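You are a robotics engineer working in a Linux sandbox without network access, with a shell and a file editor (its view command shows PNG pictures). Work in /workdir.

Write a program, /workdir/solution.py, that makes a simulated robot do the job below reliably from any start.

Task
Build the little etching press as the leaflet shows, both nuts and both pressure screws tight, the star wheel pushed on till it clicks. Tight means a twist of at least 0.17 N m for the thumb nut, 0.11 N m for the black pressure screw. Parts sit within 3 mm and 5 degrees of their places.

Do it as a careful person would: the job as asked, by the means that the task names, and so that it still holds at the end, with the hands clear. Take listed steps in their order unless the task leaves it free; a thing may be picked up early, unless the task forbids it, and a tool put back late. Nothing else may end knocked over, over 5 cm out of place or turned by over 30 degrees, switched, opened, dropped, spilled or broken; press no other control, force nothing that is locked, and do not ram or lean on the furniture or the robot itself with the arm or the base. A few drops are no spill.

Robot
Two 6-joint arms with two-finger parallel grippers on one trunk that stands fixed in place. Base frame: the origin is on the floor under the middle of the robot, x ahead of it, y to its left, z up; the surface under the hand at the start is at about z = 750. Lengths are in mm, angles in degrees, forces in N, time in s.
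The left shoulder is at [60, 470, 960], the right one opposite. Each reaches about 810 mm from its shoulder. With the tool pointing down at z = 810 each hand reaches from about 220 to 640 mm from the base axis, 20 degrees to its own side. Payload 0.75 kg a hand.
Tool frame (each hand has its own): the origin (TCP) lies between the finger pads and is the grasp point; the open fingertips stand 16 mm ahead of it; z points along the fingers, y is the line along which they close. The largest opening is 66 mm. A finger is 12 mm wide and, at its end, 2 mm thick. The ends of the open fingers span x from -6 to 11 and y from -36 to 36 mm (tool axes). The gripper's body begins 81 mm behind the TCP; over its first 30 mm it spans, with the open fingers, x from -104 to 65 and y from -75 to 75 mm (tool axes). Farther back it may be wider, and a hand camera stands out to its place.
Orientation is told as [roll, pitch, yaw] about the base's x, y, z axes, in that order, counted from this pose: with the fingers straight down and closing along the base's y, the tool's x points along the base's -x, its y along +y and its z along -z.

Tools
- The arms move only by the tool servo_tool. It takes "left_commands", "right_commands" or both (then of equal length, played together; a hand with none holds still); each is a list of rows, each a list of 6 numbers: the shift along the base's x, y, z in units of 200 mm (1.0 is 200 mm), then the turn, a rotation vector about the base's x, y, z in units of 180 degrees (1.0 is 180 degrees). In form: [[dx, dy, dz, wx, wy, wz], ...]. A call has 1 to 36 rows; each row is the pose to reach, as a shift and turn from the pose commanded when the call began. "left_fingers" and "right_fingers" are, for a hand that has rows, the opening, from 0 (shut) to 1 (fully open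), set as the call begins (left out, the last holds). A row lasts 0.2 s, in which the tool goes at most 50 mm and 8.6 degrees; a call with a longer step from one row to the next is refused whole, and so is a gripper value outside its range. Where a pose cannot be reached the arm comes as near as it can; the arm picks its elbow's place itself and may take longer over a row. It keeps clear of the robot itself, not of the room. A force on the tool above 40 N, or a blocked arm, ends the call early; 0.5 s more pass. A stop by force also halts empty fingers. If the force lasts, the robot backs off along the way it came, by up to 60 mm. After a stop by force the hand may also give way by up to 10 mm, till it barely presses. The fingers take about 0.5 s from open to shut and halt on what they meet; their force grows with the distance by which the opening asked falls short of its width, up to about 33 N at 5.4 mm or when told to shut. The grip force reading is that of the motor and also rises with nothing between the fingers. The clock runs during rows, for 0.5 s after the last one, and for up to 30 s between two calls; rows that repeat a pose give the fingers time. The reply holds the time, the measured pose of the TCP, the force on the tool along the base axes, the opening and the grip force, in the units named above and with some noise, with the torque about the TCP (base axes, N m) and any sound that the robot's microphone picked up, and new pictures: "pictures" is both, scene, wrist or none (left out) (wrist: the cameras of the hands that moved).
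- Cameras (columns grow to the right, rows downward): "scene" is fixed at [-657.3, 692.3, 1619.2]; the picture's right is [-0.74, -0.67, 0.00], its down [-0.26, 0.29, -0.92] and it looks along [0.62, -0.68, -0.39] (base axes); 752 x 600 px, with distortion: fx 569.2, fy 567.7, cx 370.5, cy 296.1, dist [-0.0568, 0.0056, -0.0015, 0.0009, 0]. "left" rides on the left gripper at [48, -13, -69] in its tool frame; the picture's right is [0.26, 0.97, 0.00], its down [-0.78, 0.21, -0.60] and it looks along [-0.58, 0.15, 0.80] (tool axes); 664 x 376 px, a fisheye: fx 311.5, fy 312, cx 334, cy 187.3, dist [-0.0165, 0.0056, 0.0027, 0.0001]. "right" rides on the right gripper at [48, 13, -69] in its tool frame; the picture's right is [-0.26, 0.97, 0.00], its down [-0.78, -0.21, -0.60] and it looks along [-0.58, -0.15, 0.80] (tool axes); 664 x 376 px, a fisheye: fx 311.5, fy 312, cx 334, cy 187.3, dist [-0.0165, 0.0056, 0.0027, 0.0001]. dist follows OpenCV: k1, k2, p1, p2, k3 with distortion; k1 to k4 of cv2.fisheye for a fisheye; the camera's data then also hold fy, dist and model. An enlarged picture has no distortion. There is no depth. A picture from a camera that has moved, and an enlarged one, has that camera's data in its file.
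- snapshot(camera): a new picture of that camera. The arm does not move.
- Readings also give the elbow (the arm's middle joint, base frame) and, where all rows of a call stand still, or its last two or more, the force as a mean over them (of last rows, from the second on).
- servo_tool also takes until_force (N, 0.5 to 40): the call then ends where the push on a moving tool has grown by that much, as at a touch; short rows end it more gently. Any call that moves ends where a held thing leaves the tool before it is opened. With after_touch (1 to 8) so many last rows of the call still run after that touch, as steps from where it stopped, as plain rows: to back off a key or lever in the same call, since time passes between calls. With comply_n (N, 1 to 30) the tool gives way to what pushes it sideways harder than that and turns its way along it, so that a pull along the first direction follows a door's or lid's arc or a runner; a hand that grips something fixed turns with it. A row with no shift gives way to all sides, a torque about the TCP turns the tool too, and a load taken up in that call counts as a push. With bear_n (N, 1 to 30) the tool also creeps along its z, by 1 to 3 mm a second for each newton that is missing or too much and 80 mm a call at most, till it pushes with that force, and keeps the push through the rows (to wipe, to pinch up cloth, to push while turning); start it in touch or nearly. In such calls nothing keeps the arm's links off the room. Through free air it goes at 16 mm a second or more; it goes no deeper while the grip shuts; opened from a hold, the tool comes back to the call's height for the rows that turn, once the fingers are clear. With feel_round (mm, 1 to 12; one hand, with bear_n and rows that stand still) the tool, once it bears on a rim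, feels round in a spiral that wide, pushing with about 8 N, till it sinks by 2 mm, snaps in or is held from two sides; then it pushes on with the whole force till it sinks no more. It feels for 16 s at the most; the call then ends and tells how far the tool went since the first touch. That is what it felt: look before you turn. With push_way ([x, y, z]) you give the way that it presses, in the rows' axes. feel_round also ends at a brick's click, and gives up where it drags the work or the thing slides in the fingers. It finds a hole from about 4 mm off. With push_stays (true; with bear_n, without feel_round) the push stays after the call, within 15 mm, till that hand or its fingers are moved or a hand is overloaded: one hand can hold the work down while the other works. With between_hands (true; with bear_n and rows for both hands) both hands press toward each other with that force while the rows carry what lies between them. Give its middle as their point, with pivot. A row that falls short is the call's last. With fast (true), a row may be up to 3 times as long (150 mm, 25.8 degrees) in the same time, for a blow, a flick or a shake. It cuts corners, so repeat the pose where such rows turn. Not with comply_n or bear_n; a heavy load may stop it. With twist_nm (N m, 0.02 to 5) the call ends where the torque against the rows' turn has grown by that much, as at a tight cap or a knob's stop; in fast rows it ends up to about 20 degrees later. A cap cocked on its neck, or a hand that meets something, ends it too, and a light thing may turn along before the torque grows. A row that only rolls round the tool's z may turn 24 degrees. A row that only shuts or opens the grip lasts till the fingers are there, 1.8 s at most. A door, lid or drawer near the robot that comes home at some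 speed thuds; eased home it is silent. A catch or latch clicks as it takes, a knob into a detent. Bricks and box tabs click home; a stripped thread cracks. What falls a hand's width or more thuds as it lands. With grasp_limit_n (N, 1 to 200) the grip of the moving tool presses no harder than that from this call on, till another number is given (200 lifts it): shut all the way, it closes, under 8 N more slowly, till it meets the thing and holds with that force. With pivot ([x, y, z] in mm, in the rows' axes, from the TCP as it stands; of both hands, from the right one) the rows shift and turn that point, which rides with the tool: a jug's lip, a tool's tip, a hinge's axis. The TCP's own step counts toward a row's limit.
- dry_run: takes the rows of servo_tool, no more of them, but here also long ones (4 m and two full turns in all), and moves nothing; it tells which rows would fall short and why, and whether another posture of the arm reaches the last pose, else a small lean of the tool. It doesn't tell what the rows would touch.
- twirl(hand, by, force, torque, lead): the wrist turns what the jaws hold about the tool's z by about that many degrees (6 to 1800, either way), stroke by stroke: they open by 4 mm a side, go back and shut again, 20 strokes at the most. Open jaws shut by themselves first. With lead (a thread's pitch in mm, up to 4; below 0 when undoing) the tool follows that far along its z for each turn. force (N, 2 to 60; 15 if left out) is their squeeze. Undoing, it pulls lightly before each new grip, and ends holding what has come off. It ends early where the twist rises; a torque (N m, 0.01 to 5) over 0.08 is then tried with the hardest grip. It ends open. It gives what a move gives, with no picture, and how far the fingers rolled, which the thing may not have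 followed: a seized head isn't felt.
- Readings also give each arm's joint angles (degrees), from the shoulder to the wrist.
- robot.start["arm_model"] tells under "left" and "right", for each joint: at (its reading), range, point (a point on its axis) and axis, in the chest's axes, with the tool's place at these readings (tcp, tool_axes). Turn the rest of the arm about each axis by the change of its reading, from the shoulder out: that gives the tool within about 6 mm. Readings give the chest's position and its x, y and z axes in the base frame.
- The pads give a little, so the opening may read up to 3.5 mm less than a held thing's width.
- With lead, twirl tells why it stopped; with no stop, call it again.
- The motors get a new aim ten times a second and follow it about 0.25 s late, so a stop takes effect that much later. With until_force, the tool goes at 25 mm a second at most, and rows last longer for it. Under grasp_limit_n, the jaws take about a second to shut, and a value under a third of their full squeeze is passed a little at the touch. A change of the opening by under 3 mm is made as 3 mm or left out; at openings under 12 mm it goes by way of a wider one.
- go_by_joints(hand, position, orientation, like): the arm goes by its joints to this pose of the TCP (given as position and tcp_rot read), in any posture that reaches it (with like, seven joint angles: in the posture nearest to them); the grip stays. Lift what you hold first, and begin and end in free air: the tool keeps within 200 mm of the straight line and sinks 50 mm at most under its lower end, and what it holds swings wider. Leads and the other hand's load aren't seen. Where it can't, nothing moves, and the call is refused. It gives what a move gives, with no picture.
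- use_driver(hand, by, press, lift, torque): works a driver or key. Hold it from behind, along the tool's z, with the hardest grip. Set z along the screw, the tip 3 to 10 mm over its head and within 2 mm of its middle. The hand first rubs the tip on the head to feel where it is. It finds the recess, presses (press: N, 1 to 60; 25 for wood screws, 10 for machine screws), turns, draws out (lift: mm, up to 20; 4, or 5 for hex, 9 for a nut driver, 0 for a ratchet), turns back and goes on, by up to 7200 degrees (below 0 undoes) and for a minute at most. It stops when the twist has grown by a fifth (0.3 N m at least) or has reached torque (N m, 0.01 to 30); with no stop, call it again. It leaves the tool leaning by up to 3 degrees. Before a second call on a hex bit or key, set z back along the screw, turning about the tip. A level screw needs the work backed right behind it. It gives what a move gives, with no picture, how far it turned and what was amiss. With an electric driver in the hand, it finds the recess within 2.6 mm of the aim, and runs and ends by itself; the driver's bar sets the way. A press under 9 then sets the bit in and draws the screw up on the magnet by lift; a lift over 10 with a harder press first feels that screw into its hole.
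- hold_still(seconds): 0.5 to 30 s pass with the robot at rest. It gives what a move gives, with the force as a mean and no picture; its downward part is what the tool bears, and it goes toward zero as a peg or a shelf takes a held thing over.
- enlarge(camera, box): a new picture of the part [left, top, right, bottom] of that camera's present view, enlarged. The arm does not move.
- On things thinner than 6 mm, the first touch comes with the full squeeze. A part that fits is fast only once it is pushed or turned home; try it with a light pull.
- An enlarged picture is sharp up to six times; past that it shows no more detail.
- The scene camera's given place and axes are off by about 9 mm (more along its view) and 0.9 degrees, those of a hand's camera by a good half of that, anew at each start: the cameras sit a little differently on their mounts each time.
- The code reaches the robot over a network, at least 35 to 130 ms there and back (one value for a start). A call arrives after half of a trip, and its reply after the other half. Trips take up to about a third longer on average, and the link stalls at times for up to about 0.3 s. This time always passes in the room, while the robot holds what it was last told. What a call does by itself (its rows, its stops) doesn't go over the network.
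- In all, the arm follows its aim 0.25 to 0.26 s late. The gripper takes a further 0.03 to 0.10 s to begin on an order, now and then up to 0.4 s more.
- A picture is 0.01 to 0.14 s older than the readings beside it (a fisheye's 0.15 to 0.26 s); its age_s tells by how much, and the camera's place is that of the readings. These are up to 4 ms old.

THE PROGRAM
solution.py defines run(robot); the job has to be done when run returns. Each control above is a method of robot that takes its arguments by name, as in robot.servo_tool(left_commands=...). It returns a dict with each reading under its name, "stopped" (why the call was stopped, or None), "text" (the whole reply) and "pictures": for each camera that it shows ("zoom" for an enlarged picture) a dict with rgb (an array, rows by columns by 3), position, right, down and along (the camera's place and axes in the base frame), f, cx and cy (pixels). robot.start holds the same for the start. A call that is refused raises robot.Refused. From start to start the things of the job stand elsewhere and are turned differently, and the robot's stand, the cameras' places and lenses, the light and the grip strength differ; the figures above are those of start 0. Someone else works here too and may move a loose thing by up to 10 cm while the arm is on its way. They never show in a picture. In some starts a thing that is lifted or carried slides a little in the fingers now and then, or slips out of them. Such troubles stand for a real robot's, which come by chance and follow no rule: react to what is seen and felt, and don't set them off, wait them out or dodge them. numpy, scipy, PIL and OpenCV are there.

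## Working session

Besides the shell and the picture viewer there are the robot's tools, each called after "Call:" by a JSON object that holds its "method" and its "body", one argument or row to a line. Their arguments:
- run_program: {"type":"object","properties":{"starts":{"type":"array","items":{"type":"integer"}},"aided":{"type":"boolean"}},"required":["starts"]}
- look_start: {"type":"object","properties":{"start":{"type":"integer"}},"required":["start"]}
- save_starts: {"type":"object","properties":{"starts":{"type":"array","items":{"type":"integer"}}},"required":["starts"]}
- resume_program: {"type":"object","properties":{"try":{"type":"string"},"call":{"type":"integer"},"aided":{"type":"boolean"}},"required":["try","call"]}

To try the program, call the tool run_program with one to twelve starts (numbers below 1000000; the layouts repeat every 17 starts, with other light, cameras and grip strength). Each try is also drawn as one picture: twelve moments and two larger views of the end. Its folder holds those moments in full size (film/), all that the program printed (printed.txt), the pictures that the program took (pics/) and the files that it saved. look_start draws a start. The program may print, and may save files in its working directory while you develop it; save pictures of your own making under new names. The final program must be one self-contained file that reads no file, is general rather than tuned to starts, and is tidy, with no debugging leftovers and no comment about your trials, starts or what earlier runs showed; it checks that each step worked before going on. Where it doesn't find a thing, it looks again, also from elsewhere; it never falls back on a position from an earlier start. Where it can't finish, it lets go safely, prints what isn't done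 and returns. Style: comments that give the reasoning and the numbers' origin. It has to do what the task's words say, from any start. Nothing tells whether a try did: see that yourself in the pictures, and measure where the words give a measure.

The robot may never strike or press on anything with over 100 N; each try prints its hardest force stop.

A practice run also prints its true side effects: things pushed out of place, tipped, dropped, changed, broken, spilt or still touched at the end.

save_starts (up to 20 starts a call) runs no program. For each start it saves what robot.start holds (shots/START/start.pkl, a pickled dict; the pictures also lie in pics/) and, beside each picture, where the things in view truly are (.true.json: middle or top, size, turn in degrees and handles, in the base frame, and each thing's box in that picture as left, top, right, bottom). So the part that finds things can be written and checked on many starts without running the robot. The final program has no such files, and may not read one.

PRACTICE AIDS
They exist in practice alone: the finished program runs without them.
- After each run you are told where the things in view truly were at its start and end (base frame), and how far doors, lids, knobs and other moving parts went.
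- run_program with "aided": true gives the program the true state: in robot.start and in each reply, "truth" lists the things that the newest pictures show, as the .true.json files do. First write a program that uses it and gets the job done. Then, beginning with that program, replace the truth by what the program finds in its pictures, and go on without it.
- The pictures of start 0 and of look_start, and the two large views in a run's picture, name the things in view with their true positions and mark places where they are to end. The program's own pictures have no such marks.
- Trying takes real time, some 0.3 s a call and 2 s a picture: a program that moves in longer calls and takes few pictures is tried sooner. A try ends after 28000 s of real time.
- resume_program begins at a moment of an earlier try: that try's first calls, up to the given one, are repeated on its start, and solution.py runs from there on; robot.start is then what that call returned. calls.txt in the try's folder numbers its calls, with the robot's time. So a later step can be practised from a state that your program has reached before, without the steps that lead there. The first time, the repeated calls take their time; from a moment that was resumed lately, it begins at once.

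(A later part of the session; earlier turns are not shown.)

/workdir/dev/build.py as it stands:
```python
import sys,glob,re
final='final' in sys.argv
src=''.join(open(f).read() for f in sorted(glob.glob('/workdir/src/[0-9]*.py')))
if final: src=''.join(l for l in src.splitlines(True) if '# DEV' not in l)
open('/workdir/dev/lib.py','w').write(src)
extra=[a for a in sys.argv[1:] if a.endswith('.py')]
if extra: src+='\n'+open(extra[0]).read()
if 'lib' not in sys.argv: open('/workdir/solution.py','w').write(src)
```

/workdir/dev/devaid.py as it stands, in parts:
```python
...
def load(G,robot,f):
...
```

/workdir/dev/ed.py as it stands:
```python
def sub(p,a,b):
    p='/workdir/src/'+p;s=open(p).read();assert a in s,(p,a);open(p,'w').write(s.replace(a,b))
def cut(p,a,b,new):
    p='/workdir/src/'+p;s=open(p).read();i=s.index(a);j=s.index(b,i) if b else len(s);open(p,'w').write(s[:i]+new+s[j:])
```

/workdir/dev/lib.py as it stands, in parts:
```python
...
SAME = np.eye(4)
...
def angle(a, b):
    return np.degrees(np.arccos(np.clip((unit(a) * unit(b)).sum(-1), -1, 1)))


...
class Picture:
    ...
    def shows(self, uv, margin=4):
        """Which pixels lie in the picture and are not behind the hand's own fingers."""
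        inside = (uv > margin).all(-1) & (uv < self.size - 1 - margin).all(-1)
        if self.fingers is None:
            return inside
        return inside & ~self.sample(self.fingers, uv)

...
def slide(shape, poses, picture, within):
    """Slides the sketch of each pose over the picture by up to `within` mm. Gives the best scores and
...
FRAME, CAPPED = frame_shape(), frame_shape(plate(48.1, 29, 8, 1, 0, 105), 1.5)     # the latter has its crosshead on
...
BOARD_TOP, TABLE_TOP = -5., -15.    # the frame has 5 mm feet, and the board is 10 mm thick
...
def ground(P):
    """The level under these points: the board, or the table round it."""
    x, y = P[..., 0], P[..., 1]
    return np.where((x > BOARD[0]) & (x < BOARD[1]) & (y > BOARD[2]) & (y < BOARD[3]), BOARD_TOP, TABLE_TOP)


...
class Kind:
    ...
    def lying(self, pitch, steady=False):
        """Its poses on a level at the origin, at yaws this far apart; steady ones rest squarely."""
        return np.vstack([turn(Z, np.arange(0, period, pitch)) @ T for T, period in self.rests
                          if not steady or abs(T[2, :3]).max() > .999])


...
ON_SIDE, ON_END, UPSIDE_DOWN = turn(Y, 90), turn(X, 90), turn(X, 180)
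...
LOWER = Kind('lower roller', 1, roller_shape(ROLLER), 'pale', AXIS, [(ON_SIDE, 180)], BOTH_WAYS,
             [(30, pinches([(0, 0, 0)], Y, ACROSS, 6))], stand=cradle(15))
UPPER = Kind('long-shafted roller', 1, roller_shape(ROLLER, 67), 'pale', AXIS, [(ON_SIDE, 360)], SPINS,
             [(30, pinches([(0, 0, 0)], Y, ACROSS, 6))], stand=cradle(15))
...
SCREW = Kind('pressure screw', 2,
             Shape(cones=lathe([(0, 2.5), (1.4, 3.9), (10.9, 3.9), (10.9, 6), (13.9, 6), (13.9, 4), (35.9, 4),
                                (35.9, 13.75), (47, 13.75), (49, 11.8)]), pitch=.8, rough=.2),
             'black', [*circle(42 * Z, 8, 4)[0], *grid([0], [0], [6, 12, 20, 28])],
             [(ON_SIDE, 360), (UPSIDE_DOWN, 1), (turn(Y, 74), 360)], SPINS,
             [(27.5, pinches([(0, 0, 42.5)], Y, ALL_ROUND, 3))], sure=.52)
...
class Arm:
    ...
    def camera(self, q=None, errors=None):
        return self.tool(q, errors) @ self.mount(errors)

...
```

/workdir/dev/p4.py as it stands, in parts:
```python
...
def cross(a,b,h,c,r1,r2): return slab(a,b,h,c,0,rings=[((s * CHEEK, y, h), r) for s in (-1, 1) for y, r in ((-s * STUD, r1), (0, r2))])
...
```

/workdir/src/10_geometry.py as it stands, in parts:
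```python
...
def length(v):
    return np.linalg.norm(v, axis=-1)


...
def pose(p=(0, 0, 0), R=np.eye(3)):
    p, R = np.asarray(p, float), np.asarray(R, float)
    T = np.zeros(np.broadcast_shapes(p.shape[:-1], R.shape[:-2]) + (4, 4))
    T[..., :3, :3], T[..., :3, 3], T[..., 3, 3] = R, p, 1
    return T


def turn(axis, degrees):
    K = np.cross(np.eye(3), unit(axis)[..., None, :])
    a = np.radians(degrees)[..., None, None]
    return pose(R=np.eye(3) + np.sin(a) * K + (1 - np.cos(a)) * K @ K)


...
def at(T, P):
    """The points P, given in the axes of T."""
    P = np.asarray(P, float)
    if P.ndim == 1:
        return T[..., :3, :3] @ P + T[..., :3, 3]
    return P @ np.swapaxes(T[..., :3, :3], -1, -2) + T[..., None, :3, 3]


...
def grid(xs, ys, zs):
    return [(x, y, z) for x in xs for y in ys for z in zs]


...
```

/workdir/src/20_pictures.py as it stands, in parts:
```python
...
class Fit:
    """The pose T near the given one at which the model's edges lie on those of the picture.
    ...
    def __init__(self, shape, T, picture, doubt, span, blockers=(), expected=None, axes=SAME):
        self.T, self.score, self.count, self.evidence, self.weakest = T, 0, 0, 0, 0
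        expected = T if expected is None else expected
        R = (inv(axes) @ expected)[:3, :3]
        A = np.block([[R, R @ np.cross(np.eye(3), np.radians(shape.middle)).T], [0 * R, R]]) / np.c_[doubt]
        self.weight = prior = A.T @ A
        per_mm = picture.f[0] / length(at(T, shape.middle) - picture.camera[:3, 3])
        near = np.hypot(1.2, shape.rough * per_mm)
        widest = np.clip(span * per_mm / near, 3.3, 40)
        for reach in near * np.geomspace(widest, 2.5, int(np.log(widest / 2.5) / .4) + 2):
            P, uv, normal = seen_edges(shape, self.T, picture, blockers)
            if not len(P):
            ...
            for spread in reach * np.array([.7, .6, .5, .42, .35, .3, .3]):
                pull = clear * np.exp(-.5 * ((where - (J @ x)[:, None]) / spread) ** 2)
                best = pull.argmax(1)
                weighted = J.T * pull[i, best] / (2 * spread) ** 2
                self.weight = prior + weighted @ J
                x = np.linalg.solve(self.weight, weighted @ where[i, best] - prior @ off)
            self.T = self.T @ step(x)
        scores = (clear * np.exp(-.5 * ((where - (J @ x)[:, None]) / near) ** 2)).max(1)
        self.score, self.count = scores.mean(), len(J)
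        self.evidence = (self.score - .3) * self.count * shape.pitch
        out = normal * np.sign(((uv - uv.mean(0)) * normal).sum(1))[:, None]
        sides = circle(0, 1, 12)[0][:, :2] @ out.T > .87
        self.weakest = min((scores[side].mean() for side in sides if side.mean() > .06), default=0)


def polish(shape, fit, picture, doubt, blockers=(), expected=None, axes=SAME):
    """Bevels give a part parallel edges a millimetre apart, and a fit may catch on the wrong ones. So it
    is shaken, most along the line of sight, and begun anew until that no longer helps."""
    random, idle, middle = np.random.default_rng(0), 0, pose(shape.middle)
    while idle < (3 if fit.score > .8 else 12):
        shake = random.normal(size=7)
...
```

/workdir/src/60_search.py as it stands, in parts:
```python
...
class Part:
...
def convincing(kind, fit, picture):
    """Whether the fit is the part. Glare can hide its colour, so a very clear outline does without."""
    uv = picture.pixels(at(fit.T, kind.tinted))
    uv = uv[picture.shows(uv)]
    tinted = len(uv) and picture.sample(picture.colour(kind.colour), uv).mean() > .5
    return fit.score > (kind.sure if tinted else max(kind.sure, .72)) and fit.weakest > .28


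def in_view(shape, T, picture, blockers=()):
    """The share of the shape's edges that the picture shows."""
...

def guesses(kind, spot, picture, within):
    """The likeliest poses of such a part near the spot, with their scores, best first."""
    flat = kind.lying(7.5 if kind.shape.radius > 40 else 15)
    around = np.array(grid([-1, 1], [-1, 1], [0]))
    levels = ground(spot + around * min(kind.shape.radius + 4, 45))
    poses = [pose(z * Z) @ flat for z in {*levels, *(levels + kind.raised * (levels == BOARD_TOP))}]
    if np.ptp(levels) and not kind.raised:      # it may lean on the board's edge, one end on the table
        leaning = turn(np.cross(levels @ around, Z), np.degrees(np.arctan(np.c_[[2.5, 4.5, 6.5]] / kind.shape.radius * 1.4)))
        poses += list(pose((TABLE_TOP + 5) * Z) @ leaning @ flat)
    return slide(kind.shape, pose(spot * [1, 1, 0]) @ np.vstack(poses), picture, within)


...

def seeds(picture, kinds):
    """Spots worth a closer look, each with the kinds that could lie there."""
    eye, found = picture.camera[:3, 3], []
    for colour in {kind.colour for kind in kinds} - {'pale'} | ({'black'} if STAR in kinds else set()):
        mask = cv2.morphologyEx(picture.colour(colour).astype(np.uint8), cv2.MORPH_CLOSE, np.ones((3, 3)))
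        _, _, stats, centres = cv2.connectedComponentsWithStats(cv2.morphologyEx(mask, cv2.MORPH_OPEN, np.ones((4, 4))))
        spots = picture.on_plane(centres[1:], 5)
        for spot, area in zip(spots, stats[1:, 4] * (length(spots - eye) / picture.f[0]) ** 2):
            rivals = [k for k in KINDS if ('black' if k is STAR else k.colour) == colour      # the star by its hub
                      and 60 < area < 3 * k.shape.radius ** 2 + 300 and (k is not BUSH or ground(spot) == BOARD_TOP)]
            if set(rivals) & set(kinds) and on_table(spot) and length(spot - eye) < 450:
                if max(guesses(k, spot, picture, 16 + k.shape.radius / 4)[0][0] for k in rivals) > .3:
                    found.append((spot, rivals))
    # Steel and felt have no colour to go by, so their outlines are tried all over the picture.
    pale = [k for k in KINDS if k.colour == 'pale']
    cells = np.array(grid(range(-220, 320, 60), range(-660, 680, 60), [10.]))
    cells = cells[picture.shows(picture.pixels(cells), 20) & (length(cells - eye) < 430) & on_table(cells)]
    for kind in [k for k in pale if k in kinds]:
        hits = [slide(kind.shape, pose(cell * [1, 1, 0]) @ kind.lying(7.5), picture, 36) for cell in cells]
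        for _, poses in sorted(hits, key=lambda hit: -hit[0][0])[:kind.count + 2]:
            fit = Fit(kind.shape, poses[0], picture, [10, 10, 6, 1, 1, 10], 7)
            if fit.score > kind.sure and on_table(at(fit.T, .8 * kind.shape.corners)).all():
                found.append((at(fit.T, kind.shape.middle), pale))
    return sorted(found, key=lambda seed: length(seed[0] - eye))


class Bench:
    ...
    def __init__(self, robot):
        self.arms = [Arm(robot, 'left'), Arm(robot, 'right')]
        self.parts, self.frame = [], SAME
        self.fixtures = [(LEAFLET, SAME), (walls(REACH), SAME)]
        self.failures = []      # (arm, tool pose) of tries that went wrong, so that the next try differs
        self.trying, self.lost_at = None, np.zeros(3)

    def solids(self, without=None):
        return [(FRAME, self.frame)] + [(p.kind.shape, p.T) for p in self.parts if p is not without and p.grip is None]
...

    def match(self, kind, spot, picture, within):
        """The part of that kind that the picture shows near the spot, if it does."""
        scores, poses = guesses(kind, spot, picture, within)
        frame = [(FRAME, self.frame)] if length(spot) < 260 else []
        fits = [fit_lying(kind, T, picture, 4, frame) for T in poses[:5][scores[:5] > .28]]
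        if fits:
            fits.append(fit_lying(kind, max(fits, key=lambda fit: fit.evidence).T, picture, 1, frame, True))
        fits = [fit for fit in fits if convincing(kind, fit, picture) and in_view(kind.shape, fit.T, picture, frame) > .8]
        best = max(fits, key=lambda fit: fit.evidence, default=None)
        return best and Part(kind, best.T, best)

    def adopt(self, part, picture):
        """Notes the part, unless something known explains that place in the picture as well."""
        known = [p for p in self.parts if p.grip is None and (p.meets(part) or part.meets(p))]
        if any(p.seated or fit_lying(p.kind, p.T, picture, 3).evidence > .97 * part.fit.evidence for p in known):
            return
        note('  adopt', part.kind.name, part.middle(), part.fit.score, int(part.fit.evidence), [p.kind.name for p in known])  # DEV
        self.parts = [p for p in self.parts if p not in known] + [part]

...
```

```bash
cd /workdir/src; cat 85_threads.py 87_star.py 05_dev.py; cat ../dev/devaid.py ../dev/n1.py ../dev/n4.py ../dev/n5.py
```

```text
# ---------------------------------------------------------------------------------------------
# Nuts and screws. The arms seldom reach far enough to stand upright over them, so the hand leans
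# and swings round the thread's axis, in strokes as long as its joints allow.
# ---------------------------------------------------------------------------------------------
def longest_stroke(bench, part, shuffle):
    """The arm, and the tool poses of its clockwise stroke in the part's axes, 4 degrees apart. After a
    failure, `shuffle` lets another of the good ones win."""
    site, width, options = bench.site(part), part.kind.widths[0], []
    for arm in bench.arms:
        for grip in pinches([part.kind.rim * Z], Y, np.arange(0, 68, 7.5), 6):
            stroke = turn(Z, -np.arange(0, 720, 4)) @ grip
            tools = part.T @ stroke
            q = arm.joints(tools)
            ok = (strain(q) < 1) & np.r_[True, abs(np.diff(q, axis=0)).max(1) < 12]
            backed = arm.joints(tools @ pose(-BACK * Z))
            ok &= (strain(backed) < 1.5) & (abs(backed - q).max(1) < 50)
            for back, spare in ((0, 0), (0, 14), (BACK, 14)):
                ok[ok] = site.room(arm, tools[ok] @ pose(-back * Z), width + spare) > 0
            ends = np.flatnonzero(~np.r_[False, ok, False])
            k = np.diff(ends).argmax()
            # A camera under the hand sees little of the press; one straight overhead cannot tell the height.
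            slant = angle(at(grip, arm.mount()[:3, 3]) - part.kind.rim * Z, Z)
            merit = np.diff(ends)[k] * (1 + .3 * min(grip[2, 0], 0)) * min(1, .6 + slant / 90) - angle(grip[:3, 2], -Z) / 15
            if np.diff(ends)[k] > 6:
                options.append((merit * (1 + .3 * np.sin(shuffle * len(options))), arm, stroke[ends[k]:ends[k + 1] - 1]))
    note('strokes', [4 * len(o[2]) for o in options])  # DEV
    if not options:
        raise Trouble(f'no hand has room to turn the {part.kind.name}')
    return max(options, key=lambda option: option[0])[1:]


def twist(arm, tools, limit):
    """Turns through these poses, a row each. True if the twist rose by limit N m on the way."""
    try:
        arm.trace(tools, rest=0, learn=0, twist_nm=limit)
        return False
    except Trouble as trouble:
        if 'torque' not in str(trouble):
            raise
        return True


def upright(part):
    """Stands the part's estimate straight. Its head is seen best; but as long as the thread has not
    taken, it may lean, and then only its foot is on the axis."""
    point = part.kind.rim * Z * (angle(part.T[:3, 2], Z) < 4)
    part.T = pose(at(part.T, point) - point)
    return part.T


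def swing_back(arm, part, stroke):
    """Opens the fingers and takes them back to the beginning of the stroke."""
    arm.set_fingers(part.kind.widths[0] + 14)
    tools = part.T @ stroke
    i = length(tools[:, :3, :3] - arm.tool()[:3, :3]).sum(1).argmin()
    arm.trace(tools[[*range(i - 1, 0, -2), 0]], rest=4)


def screw_down(bench, arm, stroke, part, depth, tight):
    """Runs the part down to about that height, in quick strokes that stop when the twist rises. Two slow
    strokes then tighten it to 0.3 N m, about where the pads slip, and a third has to feel a fifth more
    than `tight`. Returns with the fingers open round it."""
    width, limits = part.kind.widths[0], []
    grasp(bench, arm, part, stroke[0], width)
    arm.held = part.grip = None
    turned, mark = 0, part.T[2, 3]
    for n in range(150):
        pressed, limit = pose(-2 * Z) @ upright(part), limits.pop(0) if limits else None
        a0 = arm.tool()  # DEV
        if limit:
            stopped = twist(arm, pressed @ turn(Z, -np.arange(1, 23)) @ stroke[0], limit)
        else:
            stopped = twist(arm, pressed @ stroke[2::2], .12)
        note('STR', n, limit, stopped, 'went', int(length(as_step(inv(a0) @ arm.tool())[3:])), 'z', part.T[2, 3], 'off', at(arm.tool(), FINGERTIP - 6 * Z) - at(part.T, part.kind.rim * Z), 'Tz', arm.reply[arm.name + '_wrist_torque'][2], arm.width)  # DEV
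        swing_back(arm, part, stroke)
        if not locate(bench, arm, part, 2) or n % 6 == 5 and not (bench.track_frame(arm) and locate(bench, arm, part, 2)):
            raise Trouble(f'the {part.kind.name} cannot be made out')
        height, turned = upright(part)[2, 3], turned + 4 * len(stroke)
        if stopped and height < depth + 2:
            if limit and not limits:
                return
            limits = limits if limit else [.3, .3, 1.2 * tight]
        if height < mark - .8:
            turned, mark = 0, height
        if turned > 1000 + 30 * len(stroke) and not limits:     # near three turns, and no progress
            raise Trouble(f'the {part.kind.name} does not go down its thread')
        shut_at(arm, part.T @ stroke[0], width)
    raise Trouble(f'the {part.kind.name} does not get tight')


def take_stock(bench, arm, part):
    """After trouble on a thread: frees the hand, and looks where the frame and the part are now."""
    if length(at(arm.tool(), FINGERTIP) - part.middle()) < 40:
        let_go(arm, part.kind.widths[0] + 4)
    bench.track_frame(arm, insist=True)
    if not find_again(bench, arm, part):
        part.seated = False
        bench.lose(part)


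def fasten(bench, kind, start, depth, tight):
    """Sets a nut or screw on its thread at `start` and screws it down."""
    bushes = [p.T @ pose(5.1 * Z) for p in bench.parts if p.kind is BUSH and kind is SCREW]
    part, arm = install(bench, kind, [start], bushes), None
    for tries in range(7):
        try:
            if arm and part.seated:
                take_stock(bench, arm, part)
                if tries % 2 == 0 and part.T[2, 3] > start.home[2, 3] - .5:     # the thread does not take: set it on anew
                    part.seated = False
            if not part.seated:
                part = install(bench, kind, [start], bushes, part=part)
            upright(part)
            arm, stroke = longest_stroke(bench, part, tries)
            note('STROKE', arm.name, 4 * len(stroke), 'lean', angle(stroke[0][:3, 2], -Z), 't', arm.reply['t'])  # DEV
            screw_down(bench, arm, stroke, part, depth, tight)
            let_go(arm, kind.widths[0])
            bench.track_frame(arm)
            return
        except Trouble as trouble:
            note('TROUBLE', trouble)  # DEV
    raise Trouble(f'the {kind.name} is not tight')


# ---------------------------------------------------------------------------------------------
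# The star wheel. It slides onto its shaft freely, up to a detent 2 mm short of home. Any sideways
# force jams it, and the arm cannot push much over 17 N straight ahead; so it is rocked over the
# detent under a straight push, as one walks a tight knob onto its spindle.
# ---------------------------------------------------------------------------------------------
def hold_down(bench, arm, site):
    """Presses the frame onto the board, with the shut fingers on the crosshead, if there is room."""
    x, y, spin, lean, roll = np.random.default_rng(0).uniform([-14, -18, -180, 0, -180], [10, 18, 180, 62, 180], (6000, 5)).T
    tools = bench.frame @ pose(np.c_[x, y, 113 + 0 * x]) @ turn(Z, spin) @ turn(Y, lean) @ turn(Z, roll) @ DOWN @ pose(-FINGERTIP)
    costs = (lean / 40) ** 2 + abs(tools[:, 2, 1])
    arm.set_fingers(0, grasp_limit_n=10)
    for up in (6, 30):
        costs += strain(arm.joints(pose(up * Z) @ tools))
        ok = np.isfinite(costs)
        costs[ok] += np.where(site.room(arm, pose(up * Z) @ tools[ok], 14) > 0, 0, np.inf)
    note('hold', np.isfinite(costs).sum(), costs.min(), lean[costs.argmin()])  # DEV
    for i in np.argsort(costs)[:8]:
        if np.isfinite(costs[i]) and travel(arm, site, arm.joints(pose(30 * Z) @ tools[i])):
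            arm.glide(pose(8 * Z) @ tools[i])
            for force in (0, 6, 14, 22):
                arm.glide(tools[i], 3, learn=0, push=-force * Z)
            return True
    return False


def firmest(arm, way, most):
    """The greatest straight push up to `most` N: the arm counts as blocked when it is 80 mm off its aim."""
    here = arm.shoulder @ forward(arm.q)
    return next(f for f in range(most, 0, -1) if length((arm.aims(arm.q[None], -f * way)[0][0] - here)[:3, 3]) < 71 - most / 10)


def rock(arm, goal, way, force, degrees):
    """Pushes the star wheel and swings its hub twice round a cone about the middle of its bore."""
    out, phase = gap(arm, goal, way) - 1, np.linspace(0, 1, 30)
    for share in (.5, 1):
        bring(arm, goal, out, way, rest=1, push=-share * force * way)
    tilts = degrees * np.minimum(1, 6 * np.minimum(phase, 1 - phase))[:, None] * at(turn(Z, 720 * phase), X)
    hubs = pose(out * way) @ goal @ pose(8 * Z) @ step(np.c_[0 * tilts, tilts]) @ pose(-8 * Z)
    arm.trace(hubs @ inv(arm.held.grip), learn=0, push=-force * way)
    note('    rocked', force, degrees, gap(arm, goal, way), arm.heard, arm.width, np.array(arm.reply[arm.name + '_wrist_force']))  # DEV
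    bring(arm, goal, gap(arm, goal, way), way)


def slide_on(arm, goal, entry, way):
    """Slides the hub onto the shaft in steps of 3 mm; where it catches, it feels round and then rocks."""
    come_near(arm, goal, entry, way)
    bring(arm, goal, entry - 4, way)
    halts = 0
    while gap(arm, goal, way) > 2.5:
        out = gap(arm, goal, way)
        bring(arm, goal, out - 3, way, push=-(1 + halts / 2) * way)
        if gap(arm, goal, way) > out - .7:
            halts += 1
            if out < 5:
                return
            if halts > 7:
                raise Trouble('the star wheel does not go onto its shaft')
            if halts in (2, 4):
                feel_round(arm, goal, out - 6, way)
            elif halts > 4:
                rock(arm, goal, way, 5, 2)


def push_on(bench, arm, places, goal, entry):
    """Pushes the star wheel on till it clicks. Past 16 N the frame would slide or tip, so for a harder
    push the other hand holds it down."""
    part, way = arm.held, places.way
    other = bench.arms[arm is bench.arms[0]]
    try:
        slide_on(arm, goal, entry, way)
        inspect(bench, arm)
        if gap(arm, goal, way) > 6:
            raise Trouble('the star wheel has slid in the fingers instead of going on')
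    except Trouble:
        bring(arm, goal, entry + 14, way, rest=4)
        raise
    arm.heard, holding = '', False
    for n, degrees in enumerate((2.5, 2.5, 4, 2.5, 4, 4, 6, 6, 8, 8)):
        try:
            if n == 3:
                holding = hold_down(bench, other, bench.site(also=[(HAND, arm.tool()), (STAR.shape, part.T)]))
            rock(arm, goal, way, firmest(arm, way, 28 if holding else 16), degrees)
            inspect(bench, arm)
        except Trouble as trouble:
            note('TROUBLE', trouble)  # DEV
            bring(arm, goal, gap(arm, goal, way), way)
        part.clicked = 'snap' in arm.heard or 'click' in arm.heard
        if part.clicked:
            break
    part.T, part.seated = arm.tool() @ part.grip, True
    if holding:
        other.glide(other.tool(), learn=0)
        other.glide(pose(30 * Z) @ other.tool(), learn=0)
        park(other, bench.site(also=[(HAND, arm.tool())]))
    let_go(arm, part.width)
    locate(bench, arm, part, 2)
    return True
import pickle, time, os  # DEV
def note(*a):  # DEV
    import numpy  # DEV
    with numpy.printoptions(precision=2, suppress=True, linewidth=200), open('notes.txt', 'a') as f:  # DEV
        print('%.0f|' % time.process_time(), *[round(float(x), 2) if isinstance(x, (float, numpy.floating)) else x for x in a], file=f)  # DEV
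def truth(arm, kind, T):  # DEV
    import sys; sys.path.insert(0, '/workdir/dev'); import devaid  # DEV
    return devaid.truth(arm, kind, T)  # DEV
def keep(*a):  # DEV
    import sys; sys.path.insert(0, '/workdir/dev'); import devaid  # DEV
    return devaid.keep(globals(), *a)  # DEV
import os,pickle,numpy as np,cv2
from truth import FR
N=[0];LAST={}
def start(): return int(os.getcwd().split('start')[-1].split('_')[0])
class Proxy:
    def __init__(s,r): s.r=r;s.start=r.start;s.Refused=r.Refused;s.n=0
    def __getattr__(s,k):
        f=getattr(s.r,k)
        def g(**a):
            s.n+=1;o=f(**a)
            if o.get('pictures'): LAST['truth']=o.get('truth')
            return o
        return g
def truth(arm,kind,T):
    t=LAST.get('truth')
    if not t: return ''
    if isinstance(t,dict): t=t.get('things',t)
    m=T[:3,:3]@kind.shape.middle+T[:3,3];o=np.array([*FR[start()%17],765])
    c=[(np.linalg.norm(np.array(x['centre'])-o-m),i) for i,x in enumerate(t) if kind.name in x['name'] and 'centre' in x]
    if not c: return 'TRUE none'
    x=t[min(c)[1]];return 'TRUE %s yaw %s tilt %s'%((np.array(x['centre'])-o).astype(int),x.get('yaw'),x.get('tilt'))
def shname(G,s):
    return next((k.name for k in G['KINDS'] if k.shape is s),None) or next((n for n in ('FRAME','CAPPED') if G[n] is s),None)
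def keep(G,p,shape,T,tag,blockers=(),T0=None):
    d={k:v for k,v in vars(p).items() if k not in('rgb','kept','fingers')}
    pickle.dump((N[0]+1,tag,shname(G,shape),T0,T,[(shname(G,s),t) for s,t in blockers],d,cv2.imencode('.jpg',p.rgb,[1,97])[1],None if p.fingers is None else cv2.imencode('.png',p.fingers.astype('uint8'))[1]),open('fits.pkl','ab'))
    k=460/p.rgb.shape[0];I=cv2.resize(p.rgb,None,fx=k,fy=k,interpolation=cv2.INTER_AREA)
    for u in G['seen_edges'](shape,T,p,blockers)[1]: cv2.circle(I,tuple(np.round(((u+.5)*k-.5)*8).astype(int)),5,(0,255,255),-1,cv2.LINE_AA,3)
    N[0]+=1;cv2.imwrite('k%03d_%s.jpg'%(N[0],tag),I[:,:,::-1]);G['note']('     pic',N[0])
def save(b,name):
    G_KINDS=lambda: b.missing.__func__.__globals__['KINDS']
    r=b.arms[0].robot
    st=dict(n=r.n,frame=b.frame,arms=[{k:v for k,v in vars(a).items() if k not in('robot','reply','lens','held')} for a in b.arms],
        parts=[(p.kind.name,{k:v for k,v in vars(p).items() if k not in('kind','fit')},p.fit.score) for p in b.parts],
        fixtures=b.fixtures[2:] and [(next((k.name for k in G_KINDS() if k.stand is s),'PLATFORM'),T) for s,T in b.fixtures[2:]],start={k:v for k,v in r.start.items()},held=[b.parts.index(a.held) if a.held else None for a in b.arms])
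    pickle.dump(st,open(name+'.pkl','wb'));return r.n
def load(G,robot,f):
    st=pickle.load(open(f,'rb'));r=Proxy(robot);now=r.start;r.start=st['start'];b=G['Bench'](r);r.n=st['n'];b.frame=st.get('frame',b.frame)
    class F: pass
    for n,v,s in st['parts']:
        p=G['Part']([k for k in G['KINDS'] if k.name==n][0],None,F());p.fit.score=s;vars(p).update(v);b.parts.append(p)
    for a,v,h in zip(b.arms,st['arms'],st['held']):
        vars(a).update(v);a.reply=now;a.held=None if h is None else b.parts[h]
    b.fixtures+=[(next((k.stand for k in G['KINDS'] if k.name==s[0]),G['PLATFORM']),s[1]) for s in st.get('stands',[])+st.get('fixtures',[]) if isinstance(s,tuple)]
    return b
def memory():
    import resource
    return resource.getrusage(resource.RUSAGE_SELF).ru_maxrss//1024
import pickle,sys,numpy as np
sys.path.insert(0,'/workdir/dev')
import lib,devaid
from lib import *
np.set_printoptions(precision=1,suppress=True,linewidth=200)
class R:
    Refused=Exception
def load(f):
    r=R();r.start=pickle.load(open(f,'rb'))['start']
    return devaid.load(vars(lib),r,f)
if __name__=='__main__':
    b=load('/workdir/runs/042_start0/s0.pkl');arm=b.arms[1]
    part=[p for p in b.parts if p.kind is SHORT][1]
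    arm.q=np.array([ 67.79,60.69,64.35,-60.9,30.1,81.19]);goal=np.array([ 23.53,67.11,30.09,41.89,69.13,-80.29])
    part.T=pose((-165.43,173.44,21.2))@turn(Z,30-90)@pose(-SHORT.shape.middle);part.grip=inv(arm.tool())@part.T;arm.held=part;arm.opening=18.8
    site=b.site(part)
    print([ (c,w[-1]) for c,w in ways_up(arm,site,arm.q)]);print([ (c,w[-1]) for c,w in ways_up(arm,site,goal)])
    q=arm.q
    line = np.vstack([q, arm.joints(pose(np.outer(np.arange(10, 131, 10), Z)) @ arm.tool(q))]);print(line)
    print(site.leeway(arm,line,False,-np.inf),site.leeway(arm,line,True,-np.inf))
    u=ways_up(arm,site,arm.q);d=ways_up(arm,site,goal)
    for i,a in u[-3:]:
        for j,c in d[-3:]:
            print(i,j,site.leeway(arm,between(a[-1],c[-1],1.2),True,-np.inf).min())
import sys,json,glob,re,time;sys.path.insert(0,'/workdir/dev')
from n1 import *
import truth as tr
def pics(run,state='s0',lo=0,hi=None):
    """survey pictures: (call, is_zoom, arm, Picture)"""
    d=f'/workdir/runs/{run}';b=load(f'{d}/{state}.pkl');hi=hi or b.arms[0].robot.n;arm=None;seen=0
    for f in sorted(glob.glob(d+'/pics/*.json'),key=lambda f:int(f.split('/')[-1].split('_')[0])):
        n=int(f.split('/')[-1].split('_')[0])
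        if 'true' in f or 'scene' in f or n==0: continue
        if 'zoom' not in f: arm=b.arms['right' in f];seen+=1
        if not lo<n<=hi or n<70: continue
        data=json.load(open(f));data['rgb']=cv2.imread(f[:-4]+'png')[...,::-1];arm.width=66
        yield n,'zoom' in f,b,arm,arm.picture(data)
RUNS=[f'044_start{k}' for k in (51,52,53,55,56,58,60,61,62,64,65,67)]
if __name__=='__main__':
  np.set_printoptions(precision=2);C=[]
  for run in RUNS:
    for n,z,b,arm,p in pics(run):
        for K,c in ((LOWER,(-70,200,17)),(UPPER,(-60,-200,17))):
            uv=p.pixels(np.array(c,float));d=length(p.camera[:3,3]-c)
            if z and length(uv-p.size/2)<150 and p.f[0]*60/d<200:
                T=pose(c)@ON_SIDE;dd=[5,5,2,1,1,3]
                F=[polish(s,max([Fit(s,t,p,dd,sp) for sp in (2,5)],key=lambda f:f.score),p,dd,expected=t) for s,t in((LOWER.shape,T),(UPPER.shape,T),(UPPER.shape,T@UPSIDE_DOWN))]
                print(run,n,K.name[:5],int(d),[(round(float(f.score),2),int(f.evidence)) for f in F],at(F[0].T,[0,0,0.])-c)
                C.append((run,n,K is UPPER,p,F[0].T))
  pickle.dump(C,open('/tmp/rollers.pkl','wb'))
import sys,re;sys.path.insert(0,'/workdir/dev')
from n1 import *
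def fits(run):
    f=open(f'/workdir/runs/{run}/fits.pkl','rb');D={}
    while 1:
        try: r=pickle.load(f)
        except EOFError: return D
        D[r[0]]=r
def picof(r):
    p=Picture.__new__(Picture);vars(p).update(r[6]);p.rgb=cv2.imdecode(r[7],1);p.kept={};p.fingers=None if r[8] is None else cv2.imdecode(r[8],0)>0
    return p
if __name__=='__main__':
  for k in (51,60,62):
    run=f'044_start{k}';D=fits(run);last=0
    for l in open(f'/workdir/runs/{run}/notes.txt'):
        m=re.search(r'pic (\d+)',l)
        if m: last=int(m[1])
        if 'stuck' in l or 'cannot reach' in l:
            q=D[last][6]['q'];print(k,l.strip(),q,sag(q))
```

```bash
cd /workdir; cp -r src src_044; cd dev; cat > /tmp/e.py <<'E'
from ed import *
sub('20_pictures.py',"""        self.T, self.score, self.count, self.evidence, self.weakest = T, 0, 0, 0, 0
""","""        self.T, self.score, self.count, self.evidence, self.weakest = T, 0, 0, 0, 0
        self.points, self.scores = np.zeros((0, 3)), np.zeros(0)
""")
sub('20_pictures.py',"""        self.score, self.count = scores.mean(), len(J)
""","""        self.points, self.scores, self.score, self.count = P, scores, scores.mean(), len(J)
""")
sub('20_pictures.py',"""for side in sides if side.mean() > .06), default=0)
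""","""for side in sides if side.mean() > .06), default=0)

    def beyond(self, direction, distance, least):
        \"\"\"The score of the edges that lie farther along that direction of the model, where the picture
        should show at least so many of their points.\"\"\"
        scores = self.scores[self.points @ direction > distance]
        return scores.sum() / max(len(scores), least)
""")
E
PYTHONPATH=. python /tmp/e.py; python build.py lib; cat > n7.py <<'E'
from n4 import *
C=pickle.load(open('/tmp/rollers.pkl','rb'))
for run,n,up,p,T in C:
    dd=[5,5,4,1,1,3]
    f=polish(LOWER.shape,Fit(LOWER.shape,T,p,dd,3),p,dd,expected=T)
    F=[Fit(UPPER.shape,f.T@R,p,[.5]*6,1) for R in (SAME,UPSIDE_DOWN)]
    print(run,n,up,round(f.score,2),[round(g.beyond(-Z,49,10),2) for g in F],[int((g.points[:,2]<-49).sum()) for g in F],[round(g.beyond(-Z,34,10),2) for g in [Fit(LOWER.shape,f.T@R,p,[.5]*6,1) for R in (SAME,UPSIDE_DOWN)]],int(angle(p.camera[:3,3]-T[:3,3],T[:3,2])))
E
python n7.py
```

```text
044_start51 96 False 0.75 [np.float64(0.02), np.float64(0.02)] [45, 52] [np.float64(0.73), np.float64(0.7)] 79
044_start51 97 False 0.77 [np.float64(0.01), np.float64(0.01)] [45, 52] [np.float64(0.78), np.float64(0.76)] 79
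044_start51 98 False 0.77 [np.float64(0.0), np.float64(0.01)] [45, 52] [np.float64(0.78), np.float64(0.75)] 79
044_start51 99 False 0.74 [np.float64(0.01), np.float64(0.01)] [45, 27] [np.float64(0.76), np.float64(0.64)] 79
044_start51 124 True 0.74 [np.float64(0.62), np.float64(0.02)] [45, 56] [np.float64(0.64), np.float64(0.71)] 82
044_start51 152 False 0.72 [np.float64(0.02), np.float64(0.04)] [52, 45] [np.float64(0.78), np.float64(0.91)] 107
044_start51 153 False 0.73 [np.float64(0.01), np.float64(0.02)] [53, 45] [np.float64(0.75), np.float64(0.9)] 107
044_start51 181 True 0.74 [np.float64(0.47), np.float64(0.01)] [31, 50] [np.float64(0.68), np.float64(0.69)] 74
044_start52 93 False 0.72 [np.float64(0.01), np.float64(0.02)] [44, 52] [np.float64(0.72), np.float64(0.7)] 77
044_start52 94 False 0.69 [np.float64(0.03), np.float64(0.05)] [44, 52] [np.float64(0.73), np.float64(0.67)] 76
044_start52 95 False 0.73 [np.float64(0.01), np.float64(0.01)] [44, 52] [np.float64(0.73), np.float64(0.62)] 77
044_start52 96 False 0.73 [np.float64(0.0), np.float64(0.01)] [44, 52] [np.float64(0.74), np.float64(0.64)] 77
044_start52 97 False 0.7 [np.float64(0.02), np.float64(0.04)] [44, 52] [np.float64(0.7), np.float64(0.71)] 76
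044_start53 112 False 0.71 [np.float64(0.0), np.float64(0.03)] [0, 54] [np.float64(0.61), np.float64(0.64)] 71
044_start53 113 False 0.74 [np.float64(0.0), np.float64(0.02)] [0, 54] [np.float64(0.71), np.float64(0.65)] 71
044_start53 115 False 0.73 [np.float64(0.0), np.float64(0.02)] [0, 54] [np.float64(0.73), np.float64(0.63)] 71
044_start53 161 False 0.73 [np.float64(0.0), np.float64(0.03)] [0, 43] [np.float64(0.69), np.float64(0.83)] 111
044_start53 195 True 0.76 [np.float64(0.69), np.float64(0.01)] [45, 51] [np.float64(0.88), np.float64(0.66)] 72
044_start53 234 True 0.78 [np.float64(0.83), np.float64(0.03)] [54, 44] [np.float64(0.77), np.float64(0.8)] 104
044_start55 101 False 0.72 [np.float64(0.02), np.float64(0.03)] [56, 44] [np.float64(0.71), np.float64(0.61)] 110
044_start55 102 False 0.73 [np.float64(0.01), np.float64(0.0)] [56, 0] [np.float64(0.6), np.float64(0.73)] 111
044_start55 106 False 0.73 [np.float64(0.04), np.float64(0.03)] [56, 44] [np.float64(0.69), np.float64(0.69)] 110
044_start55 152 False 0.7 [np.float64(0.03), np.float64(0.03)] [45, 51] [np.float64(0.85), np.float64(0.73)] 74
044_start56 95 False 0.77 [np.float64(0.01), np.float64(0.03)] [54, 44] [np.float64(0.75), np.float64(0.8)] 106
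044_start56 100 False 0.76 [np.float64(0.0), np.float64(0.02)] [45, 54] [np.float64(0.8), np.float64(0.72)] 79
044_start56 108 False 0.76 [np.float64(0.0), np.float64(0.01)] [45, 50] [np.float64(0.81), np.float64(0.6)] 74
044_start56 145 False 0.76 [np.float64(0.01), np.float64(0.03)] [56, 43] [np.float64(0.71), np.float64(0.73)] 114
044_start58 90 False 0.74 [np.float64(0.02), np.float64(0.02)] [52, 44] [np.float64(0.75), np.float64(0.76)] 102
044_start58 91 False 0.75 [np.float64(0.03), np.float64(0.02)] [52, 44] [np.float64(0.78), np.float64(0.75)] 102
044_start58 95 False 0.76 [np.float64(0.01), np.float64(0.01)] [52, 44] [np.float64(0.78), np.float64(0.76)] 102
044_start58 97 False 0.78 [np.float64(0.01), np.float64(0.01)] [52, 44] [np.float64(0.71), np.float64(0.83)] 102
044_start58 98 False 0.75 [np.float64(0.01), np.float64(0.01)] [52, 44] [np.float64(0.78), np.float64(0.78)] 102
044_start58 103 False 0.76 [np.float64(0.0), np.float64(0.01)] [4, 52] [np.float64(0.72), np.float64(0.66)] 76
044_start58 104 False 0.79 [np.float64(0.01), np.float64(0.02)] [44, 52] [np.float64(0.81), np.float64(0.69)] 76
044_start58 188 True 0.76 [np.float64(0.64), np.float64(0.02)] [44, 51] [np.float64(0.73), np.float64(0.68)] 68
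044_start58 281 True 0.77 [np.float64(0.74), np.float64(0.06)] [56, 44] [np.float64(0.69), np.float64(0.84)] 108
044_start60 77 True 0.79 [np.float64(0.72), np.float64(0.25)] [45, 51] [np.float64(0.87), np.float64(0.77)] 71
044_start60 99 False 0.8 [np.float64(0.01), np.float64(0.01)] [45, 60] [np.float64(0.83), np.float64(0.77)] 79
044_start60 107 False 0.77 [np.float64(0.02), np.float64(0.01)] [45, 51] [np.float64(0.81), np.float64(0.62)] 73
044_start60 121 True 0.73 [np.float64(0.69), np.float64(0.08)] [54, 46] [np.float64(0.72), np.float64(0.69)] 100
044_start60 143 True 0.73 [np.float64(0.82), np.float64(0.05)] [45, 51] [np.float64(0.77), np.float64(0.69)] 76
044_start60 146 True 0.77 [np.float64(0.82), np.float64(0.02)] [45, 51] [np.float64(0.79), np.float64(0.64)] 76
044_start60 193 True 0.76 [np.float64(0.63), np.float64(0.01)] [45, 50] [np.float64(0.74), np.float64(0.74)] 75
044_start60 213 True 0.74 [np.float64(0.65), np.float64(0.01)] [45, 47] [np.float64(0.68), np.float64(0.77)] 83
044_start61 100 False 0.79 [np.float64(0.03), np.float64(0.08)] [44, 52] [np.float64(0.79), np.float64(0.74)] 76
044_start61 101 False 0.8 [np.float64(0.04), np.float64(0.05)] [44, 52] [np.float64(0.79), np.float64(0.75)] 76
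044_start61 102 False 0.8 [np.float64(0.04), np.float64(0.07)] [44, 52] [np.float64(0.8), np.float64(0.79)] 76
044_start61 103 False 0.76 [np.float64(0.03), np.float64(0.02)] [8, 52] [np.float64(0.72), np.float64(0.63)] 76
044_start61 104 False 0.8 [np.float64(0.02), np.float64(0.03)] [44, 52] [np.float64(0.83), np.float64(0.7)] 76
044_start61 218 True 0.8 [np.float64(0.9), np.float64(0.05)] [45, 47] [np.float64(0.89), np.float64(0.84)] 82
044_start61 219 True 0.77 [np.float64(0.82), np.float64(0.03)] [45, 47] [np.float64(0.89), np.float64(0.82)] 82
044_start62 93 False 0.75 [np.float64(0.02), np.float64(0.0)] [54, 0] [np.float64(0.67), np.float64(0.0)] 101
044_start62 110 False 0.72 [np.float64(0.03), np.float64(0.03)] [59, 45] [np.float64(0.65), np.float64(0.72)] 103
044_start62 143 True 0.72 [np.float64(0.67), np.float64(0.0)] [52, 0] [np.float64(0.57), np.float64(0.0)] 102
044_start64 156 True 0.77 [np.float64(0.48), np.float64(0.05)] [56, 41] [np.float64(0.68), np.float64(0.78)] 117
044_start64 157 False 0.73 [np.float64(0.02), np.float64(0.05)] [57, 41] [np.float64(0.74), np.float64(0.93)] 116
044_start65 107 False 0.76 [np.float64(0.01), np.float64(0.01)] [11, 52] [np.float64(0.73), np.float64(0.63)] 75
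044_start65 108 False 0.76 [np.float64(0.02), np.float64(0.03)] [44, 52] [np.float64(0.76), np.float64(0.76)] 75
044_start65 109 False 0.79 [np.float64(0.01), np.float64(0.02)] [44, 52] [np.float64(0.79), np.float64(0.71)] 75
044_start65 124 True 0.76 [np.float64(0.81), np.float64(0.02)] [52, 45] [np.float64(0.72), np.float64(0.75)] 101
044_start65 169 False 0.74 [np.float64(0.02), np.float64(0.02)] [46, 60] [np.float64(0.84), np.float64(0.79)] 81
044_start65 187 True 0.69 [np.float64(0.62), np.float64(0.0)] [57, 0] [np.float64(0.53), np.float64(0.67)] 117
044_start65 204 True 0.74 [np.float64(0.0), np.float64(0.03)] [0, 43] [np.float64(0.0), np.float64(0.65)] 112
044_start65 243 True 0.75 [np.float64(0.0), np.float64(0.03)] [0, 45] [np.float64(0.61), np.float64(0.61)] 100
044_start65 253 True 0.72 [np.float64(0.69), np.float64(0.02)] [56, 41] [np.float64(0.54), np.float64(0.58)] 116
044_start67 78 True 0.76 [np.float64(0.49), np.float64(0.07)] [46, 45] [np.float64(0.7), np.float64(0.69)] 80
044_start67 98 False 0.76 [np.float64(0.02), np.float64(0.02)] [45, 53] [np.float64(0.78), np.float64(0.72)] 77
044_start67 100 False 0.76 [np.float64(0.02), np.float64(0.03)] [45, 53] [np.float64(0.74), np.float64(0.73)] 77
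044_start67 103 False 0.77 [np.float64(0.02), np.float64(0.02)] [45, 53] [np.float64(0.78), np.float64(0.74)] 77
044_start67 141 False 0.67 [np.float64(0.01), np.float64(0.01)] [45, 51] [np.float64(0.86), np.float64(0.71)] 75
044_start67 147 False 0.67 [np.float64(0.01), np.float64(0.03)] [52, 45] [np.float64(0.72), np.float64(0.85)] 104
044_start67 180 True 0.61 [np.float64(0.65), np.float64(0.01)] [45, 51] [np.float64(0.67), np.float64(0.65)] 74
044_start67 202 True 0.63 [np.float64(0.82), np.float64(0.0)] [52, 0] [np.float64(0.63), np.float64(0.34)] 102
```

```bash
cd /workdir/dev; cat > /tmp/e.py <<'E'
from ed import *
# ---- A: rollers
sub('60_search.py','''def seeds(picture, kinds):''','''def big_roller(fit, picture, blockers):
    """Which big roller a fit of the lower one shows. The two differ only in 21 mm of shaft, so that is
    looked for at each end: it scores over 0.45 where it is, else about 0.05. None if an end is hidden."""
    ends = [Fit(UPPER.shape, fit.T @ R, picture, [.5] * 6, 1, blockers) for R in (SAME, UPSIDE_DOWN)]
    longer = max(ends, key=lambda end: end.beyond(-Z, 49, 30))
    if longer.beyond(-Z, 49, 30) > .3:
        return Part(UPPER, longer.T, longer)
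    return Part(LOWER, fit.T, fit) if all((end.points[:, 2] < -49).sum() > 30 for end in ends) else None


def seeds(picture, kinds):''')
cut('60_search.py','def guesses(','def big_roller','''def guesses(kind, spot, picture, within, tumbled=False):
    """The likeliest poses of such a part near the spot, with their scores, best first. One that has
    tumbled may be propped up on anything."""
    flat = kind.lying(7.5 if kind.shape.radius > 40 and not tumbled else 15)
    around = np.array(grid([-1, 1], [-1, 1], [0]))
    levels = ground(spot + around * min(kind.shape.radius + 4, 45))
    poses = [pose(z * Z) @ flat for z in {*levels, *(levels + kind.raised * (levels == BOARD_TOP))}]
    if np.ptp(levels) and not kind.raised:      # it may lean on the board's edge, one end on the table
        leaning = turn(np.cross(levels @ around, Z), np.degrees(np.arctan(np.c_[[2.5, 4.5, 6.5]] / kind.shape.radius * 1.4)))
        poses += list(pose((TABLE_TOP + 5) * Z) @ leaning @ flat)
    for heading in range(0, 360, 45) if tumbled else ():
        tilted = np.vstack(turn(at(turn(Z, heading), X), np.c_[[13, 27]]) @ flat)
        lift = ground(spot) - at(tilted, kind.shape.corners)[..., 2].min(1)
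        poses.append(pose(np.outer(lift, Z) - at(tilted, kind.shape.middle) * [1, 1, 0]) @ tilted)
    return slide(kind.shape, pose(spot * [1, 1, 0]) @ np.vstack(poses), picture, within)


def fit_lying(kind, T, picture, span, blockers=(), thorough=False, tumbled=False):
    """Fits a part that lies on something. Near the board's edge it may be well tilted."""
    at_edge = np.ptp(ground(at(T, kind.shape.corners * 1.2))) > 0 and not kind.raised
    rise, tilt = (6, 10) if tumbled else (3, 8) if at_edge else (1, 4) if kind is SCREW else (1, 1)
    doubt = [10, 10, rise, tilt, tilt, 10]
    fit = Fit(kind.shape, T, picture, doubt, span, blockers)
    return polish(kind.shape, fit, picture, doubt, blockers, T) if thorough and fit.score > .4 else fit


''')
cut('60_search.py','    def match(','    def adopt','''    def match(self, kind, spot, picture, within):
        """The part of that kind that the picture shows near the spot, if it does."""
        model, tumbled = LOWER if kind is UPPER else kind, kind in self.tumbled
        scores, poses = guesses(model, spot, picture, within, tumbled)
        frame, starts = [(FRAME, self.frame)] if length(spot) < 260 else [], []
        for T in poses[scores > .28]:       # the best few for each side that may be up
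            if len(starts) < 12 and sum(T[2, :3] @ other[2, :3] > .99 for other in starts) < (4 if len(starts) < 6 else 2):
                starts.append(T)
        fits = sorted((fit_lying(model, T, picture, 4, frame, False, tumbled) for T in starts), key=lambda fit: -fit.evidence)
        for fit in fits[:1] + [fit for fit in fits if fit.T[2, :3] @ fits[0].T[2, :3] < .8][:1]:
            fits.append(fit_lying(model, fit.T, picture, 1, frame, True, tumbled))
        fits = [fit for fit in fits if convincing(model, fit, picture) and in_view(model.shape, fit.T, picture, frame) > .8
                and (fit.score > .64 or not tumbled)]
        best = max(fits, key=lambda fit: fit.evidence, default=None)
        part = best and (big_roller(best, picture, frame) if model is LOWER else Part(kind, best.T, best))
        return part if part and part.kind is kind else None

''')
sub('60_search.py',"""        self.trying, self.lost_at = None, np.zeros(3)
""","""        self.trying, self.lost_at = None, np.zeros(3)
        self.tumbled = set()    # kinds of which one has fallen
""")
E
PYTHONPATH=. python /tmp/e.py; python build.py lib; sed -n 1,75p ../src/10_geometry.py
```

```text
import numpy as np
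import cv2
from scipy.ndimage import gaussian_filter1d
from scipy.spatial import ConvexHull
from scipy.spatial.transform import Rotation

cv2.setNumThreads(1)

# ---------------------------------------------------------------------------------------------
# Poses are 4 x 4 matrices, in mm and degrees; most helpers also take stacks of them.
# ---------------------------------------------------------------------------------------------
X, Y, Z = np.eye(3)
SAME = np.eye(4)


def length(v):
    return np.linalg.norm(v, axis=-1)


def unit(v):
    v = np.asarray(v, float)
    return v / np.maximum(length(v), 1e-12)[..., None]


def pose(p=(0, 0, 0), R=np.eye(3)):
    p, R = np.asarray(p, float), np.asarray(R, float)
    T = np.zeros(np.broadcast_shapes(p.shape[:-1], R.shape[:-2]) + (4, 4))
    T[..., :3, :3], T[..., :3, 3], T[..., 3, 3] = R, p, 1
    return T


def turn(axis, degrees):
    K = np.cross(np.eye(3), unit(axis)[..., None, :])
    a = np.radians(degrees)[..., None, None]
    return pose(R=np.eye(3) + np.sin(a) * K + (1 - np.cos(a)) * K @ K)


def inv(T):
    R = np.swapaxes(T[..., :3, :3], -1, -2)
    return pose(-(R @ T[..., :3, 3:])[..., 0], R)


def at(T, P):
    """The points P, given in the axes of T."""
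    P = np.asarray(P, float)
    if P.ndim == 1:
        return T[..., :3, :3] @ P + T[..., :3, 3]
    return P @ np.swapaxes(T[..., :3, :3], -1, -2) + T[..., None, :3, 3]


def step(x):
    """The pose of six numbers: a shift and a rotation vector."""
    x = np.asarray(x, float)
    return pose(x[..., :3]) @ turn(x[..., 3:], length(x[..., 3:]))


def as_step(T):
    w = Rotation.from_matrix(T[..., :3, :3].reshape(-1, 3, 3)).as_rotvec(degrees=True)
    return np.concatenate([T[..., :3, 3], w.reshape(T.shape[:-2] + (3,))], -1)


def angle(a, b):
    return np.degrees(np.arccos(np.clip((unit(a) * unit(b)).sum(-1), -1, 1)))


def grid(xs, ys, zs):
    return [(x, y, z) for x in xs for y in ys for z in zs]


def between(a, b, pitch):
    """Points from a to b, both included, at most pitch apart."""
    a, b = np.asarray(a, float), np.asarray(b, float)
    return np.linspace(a, b, int(length(b - a) / pitch) + 2)
```

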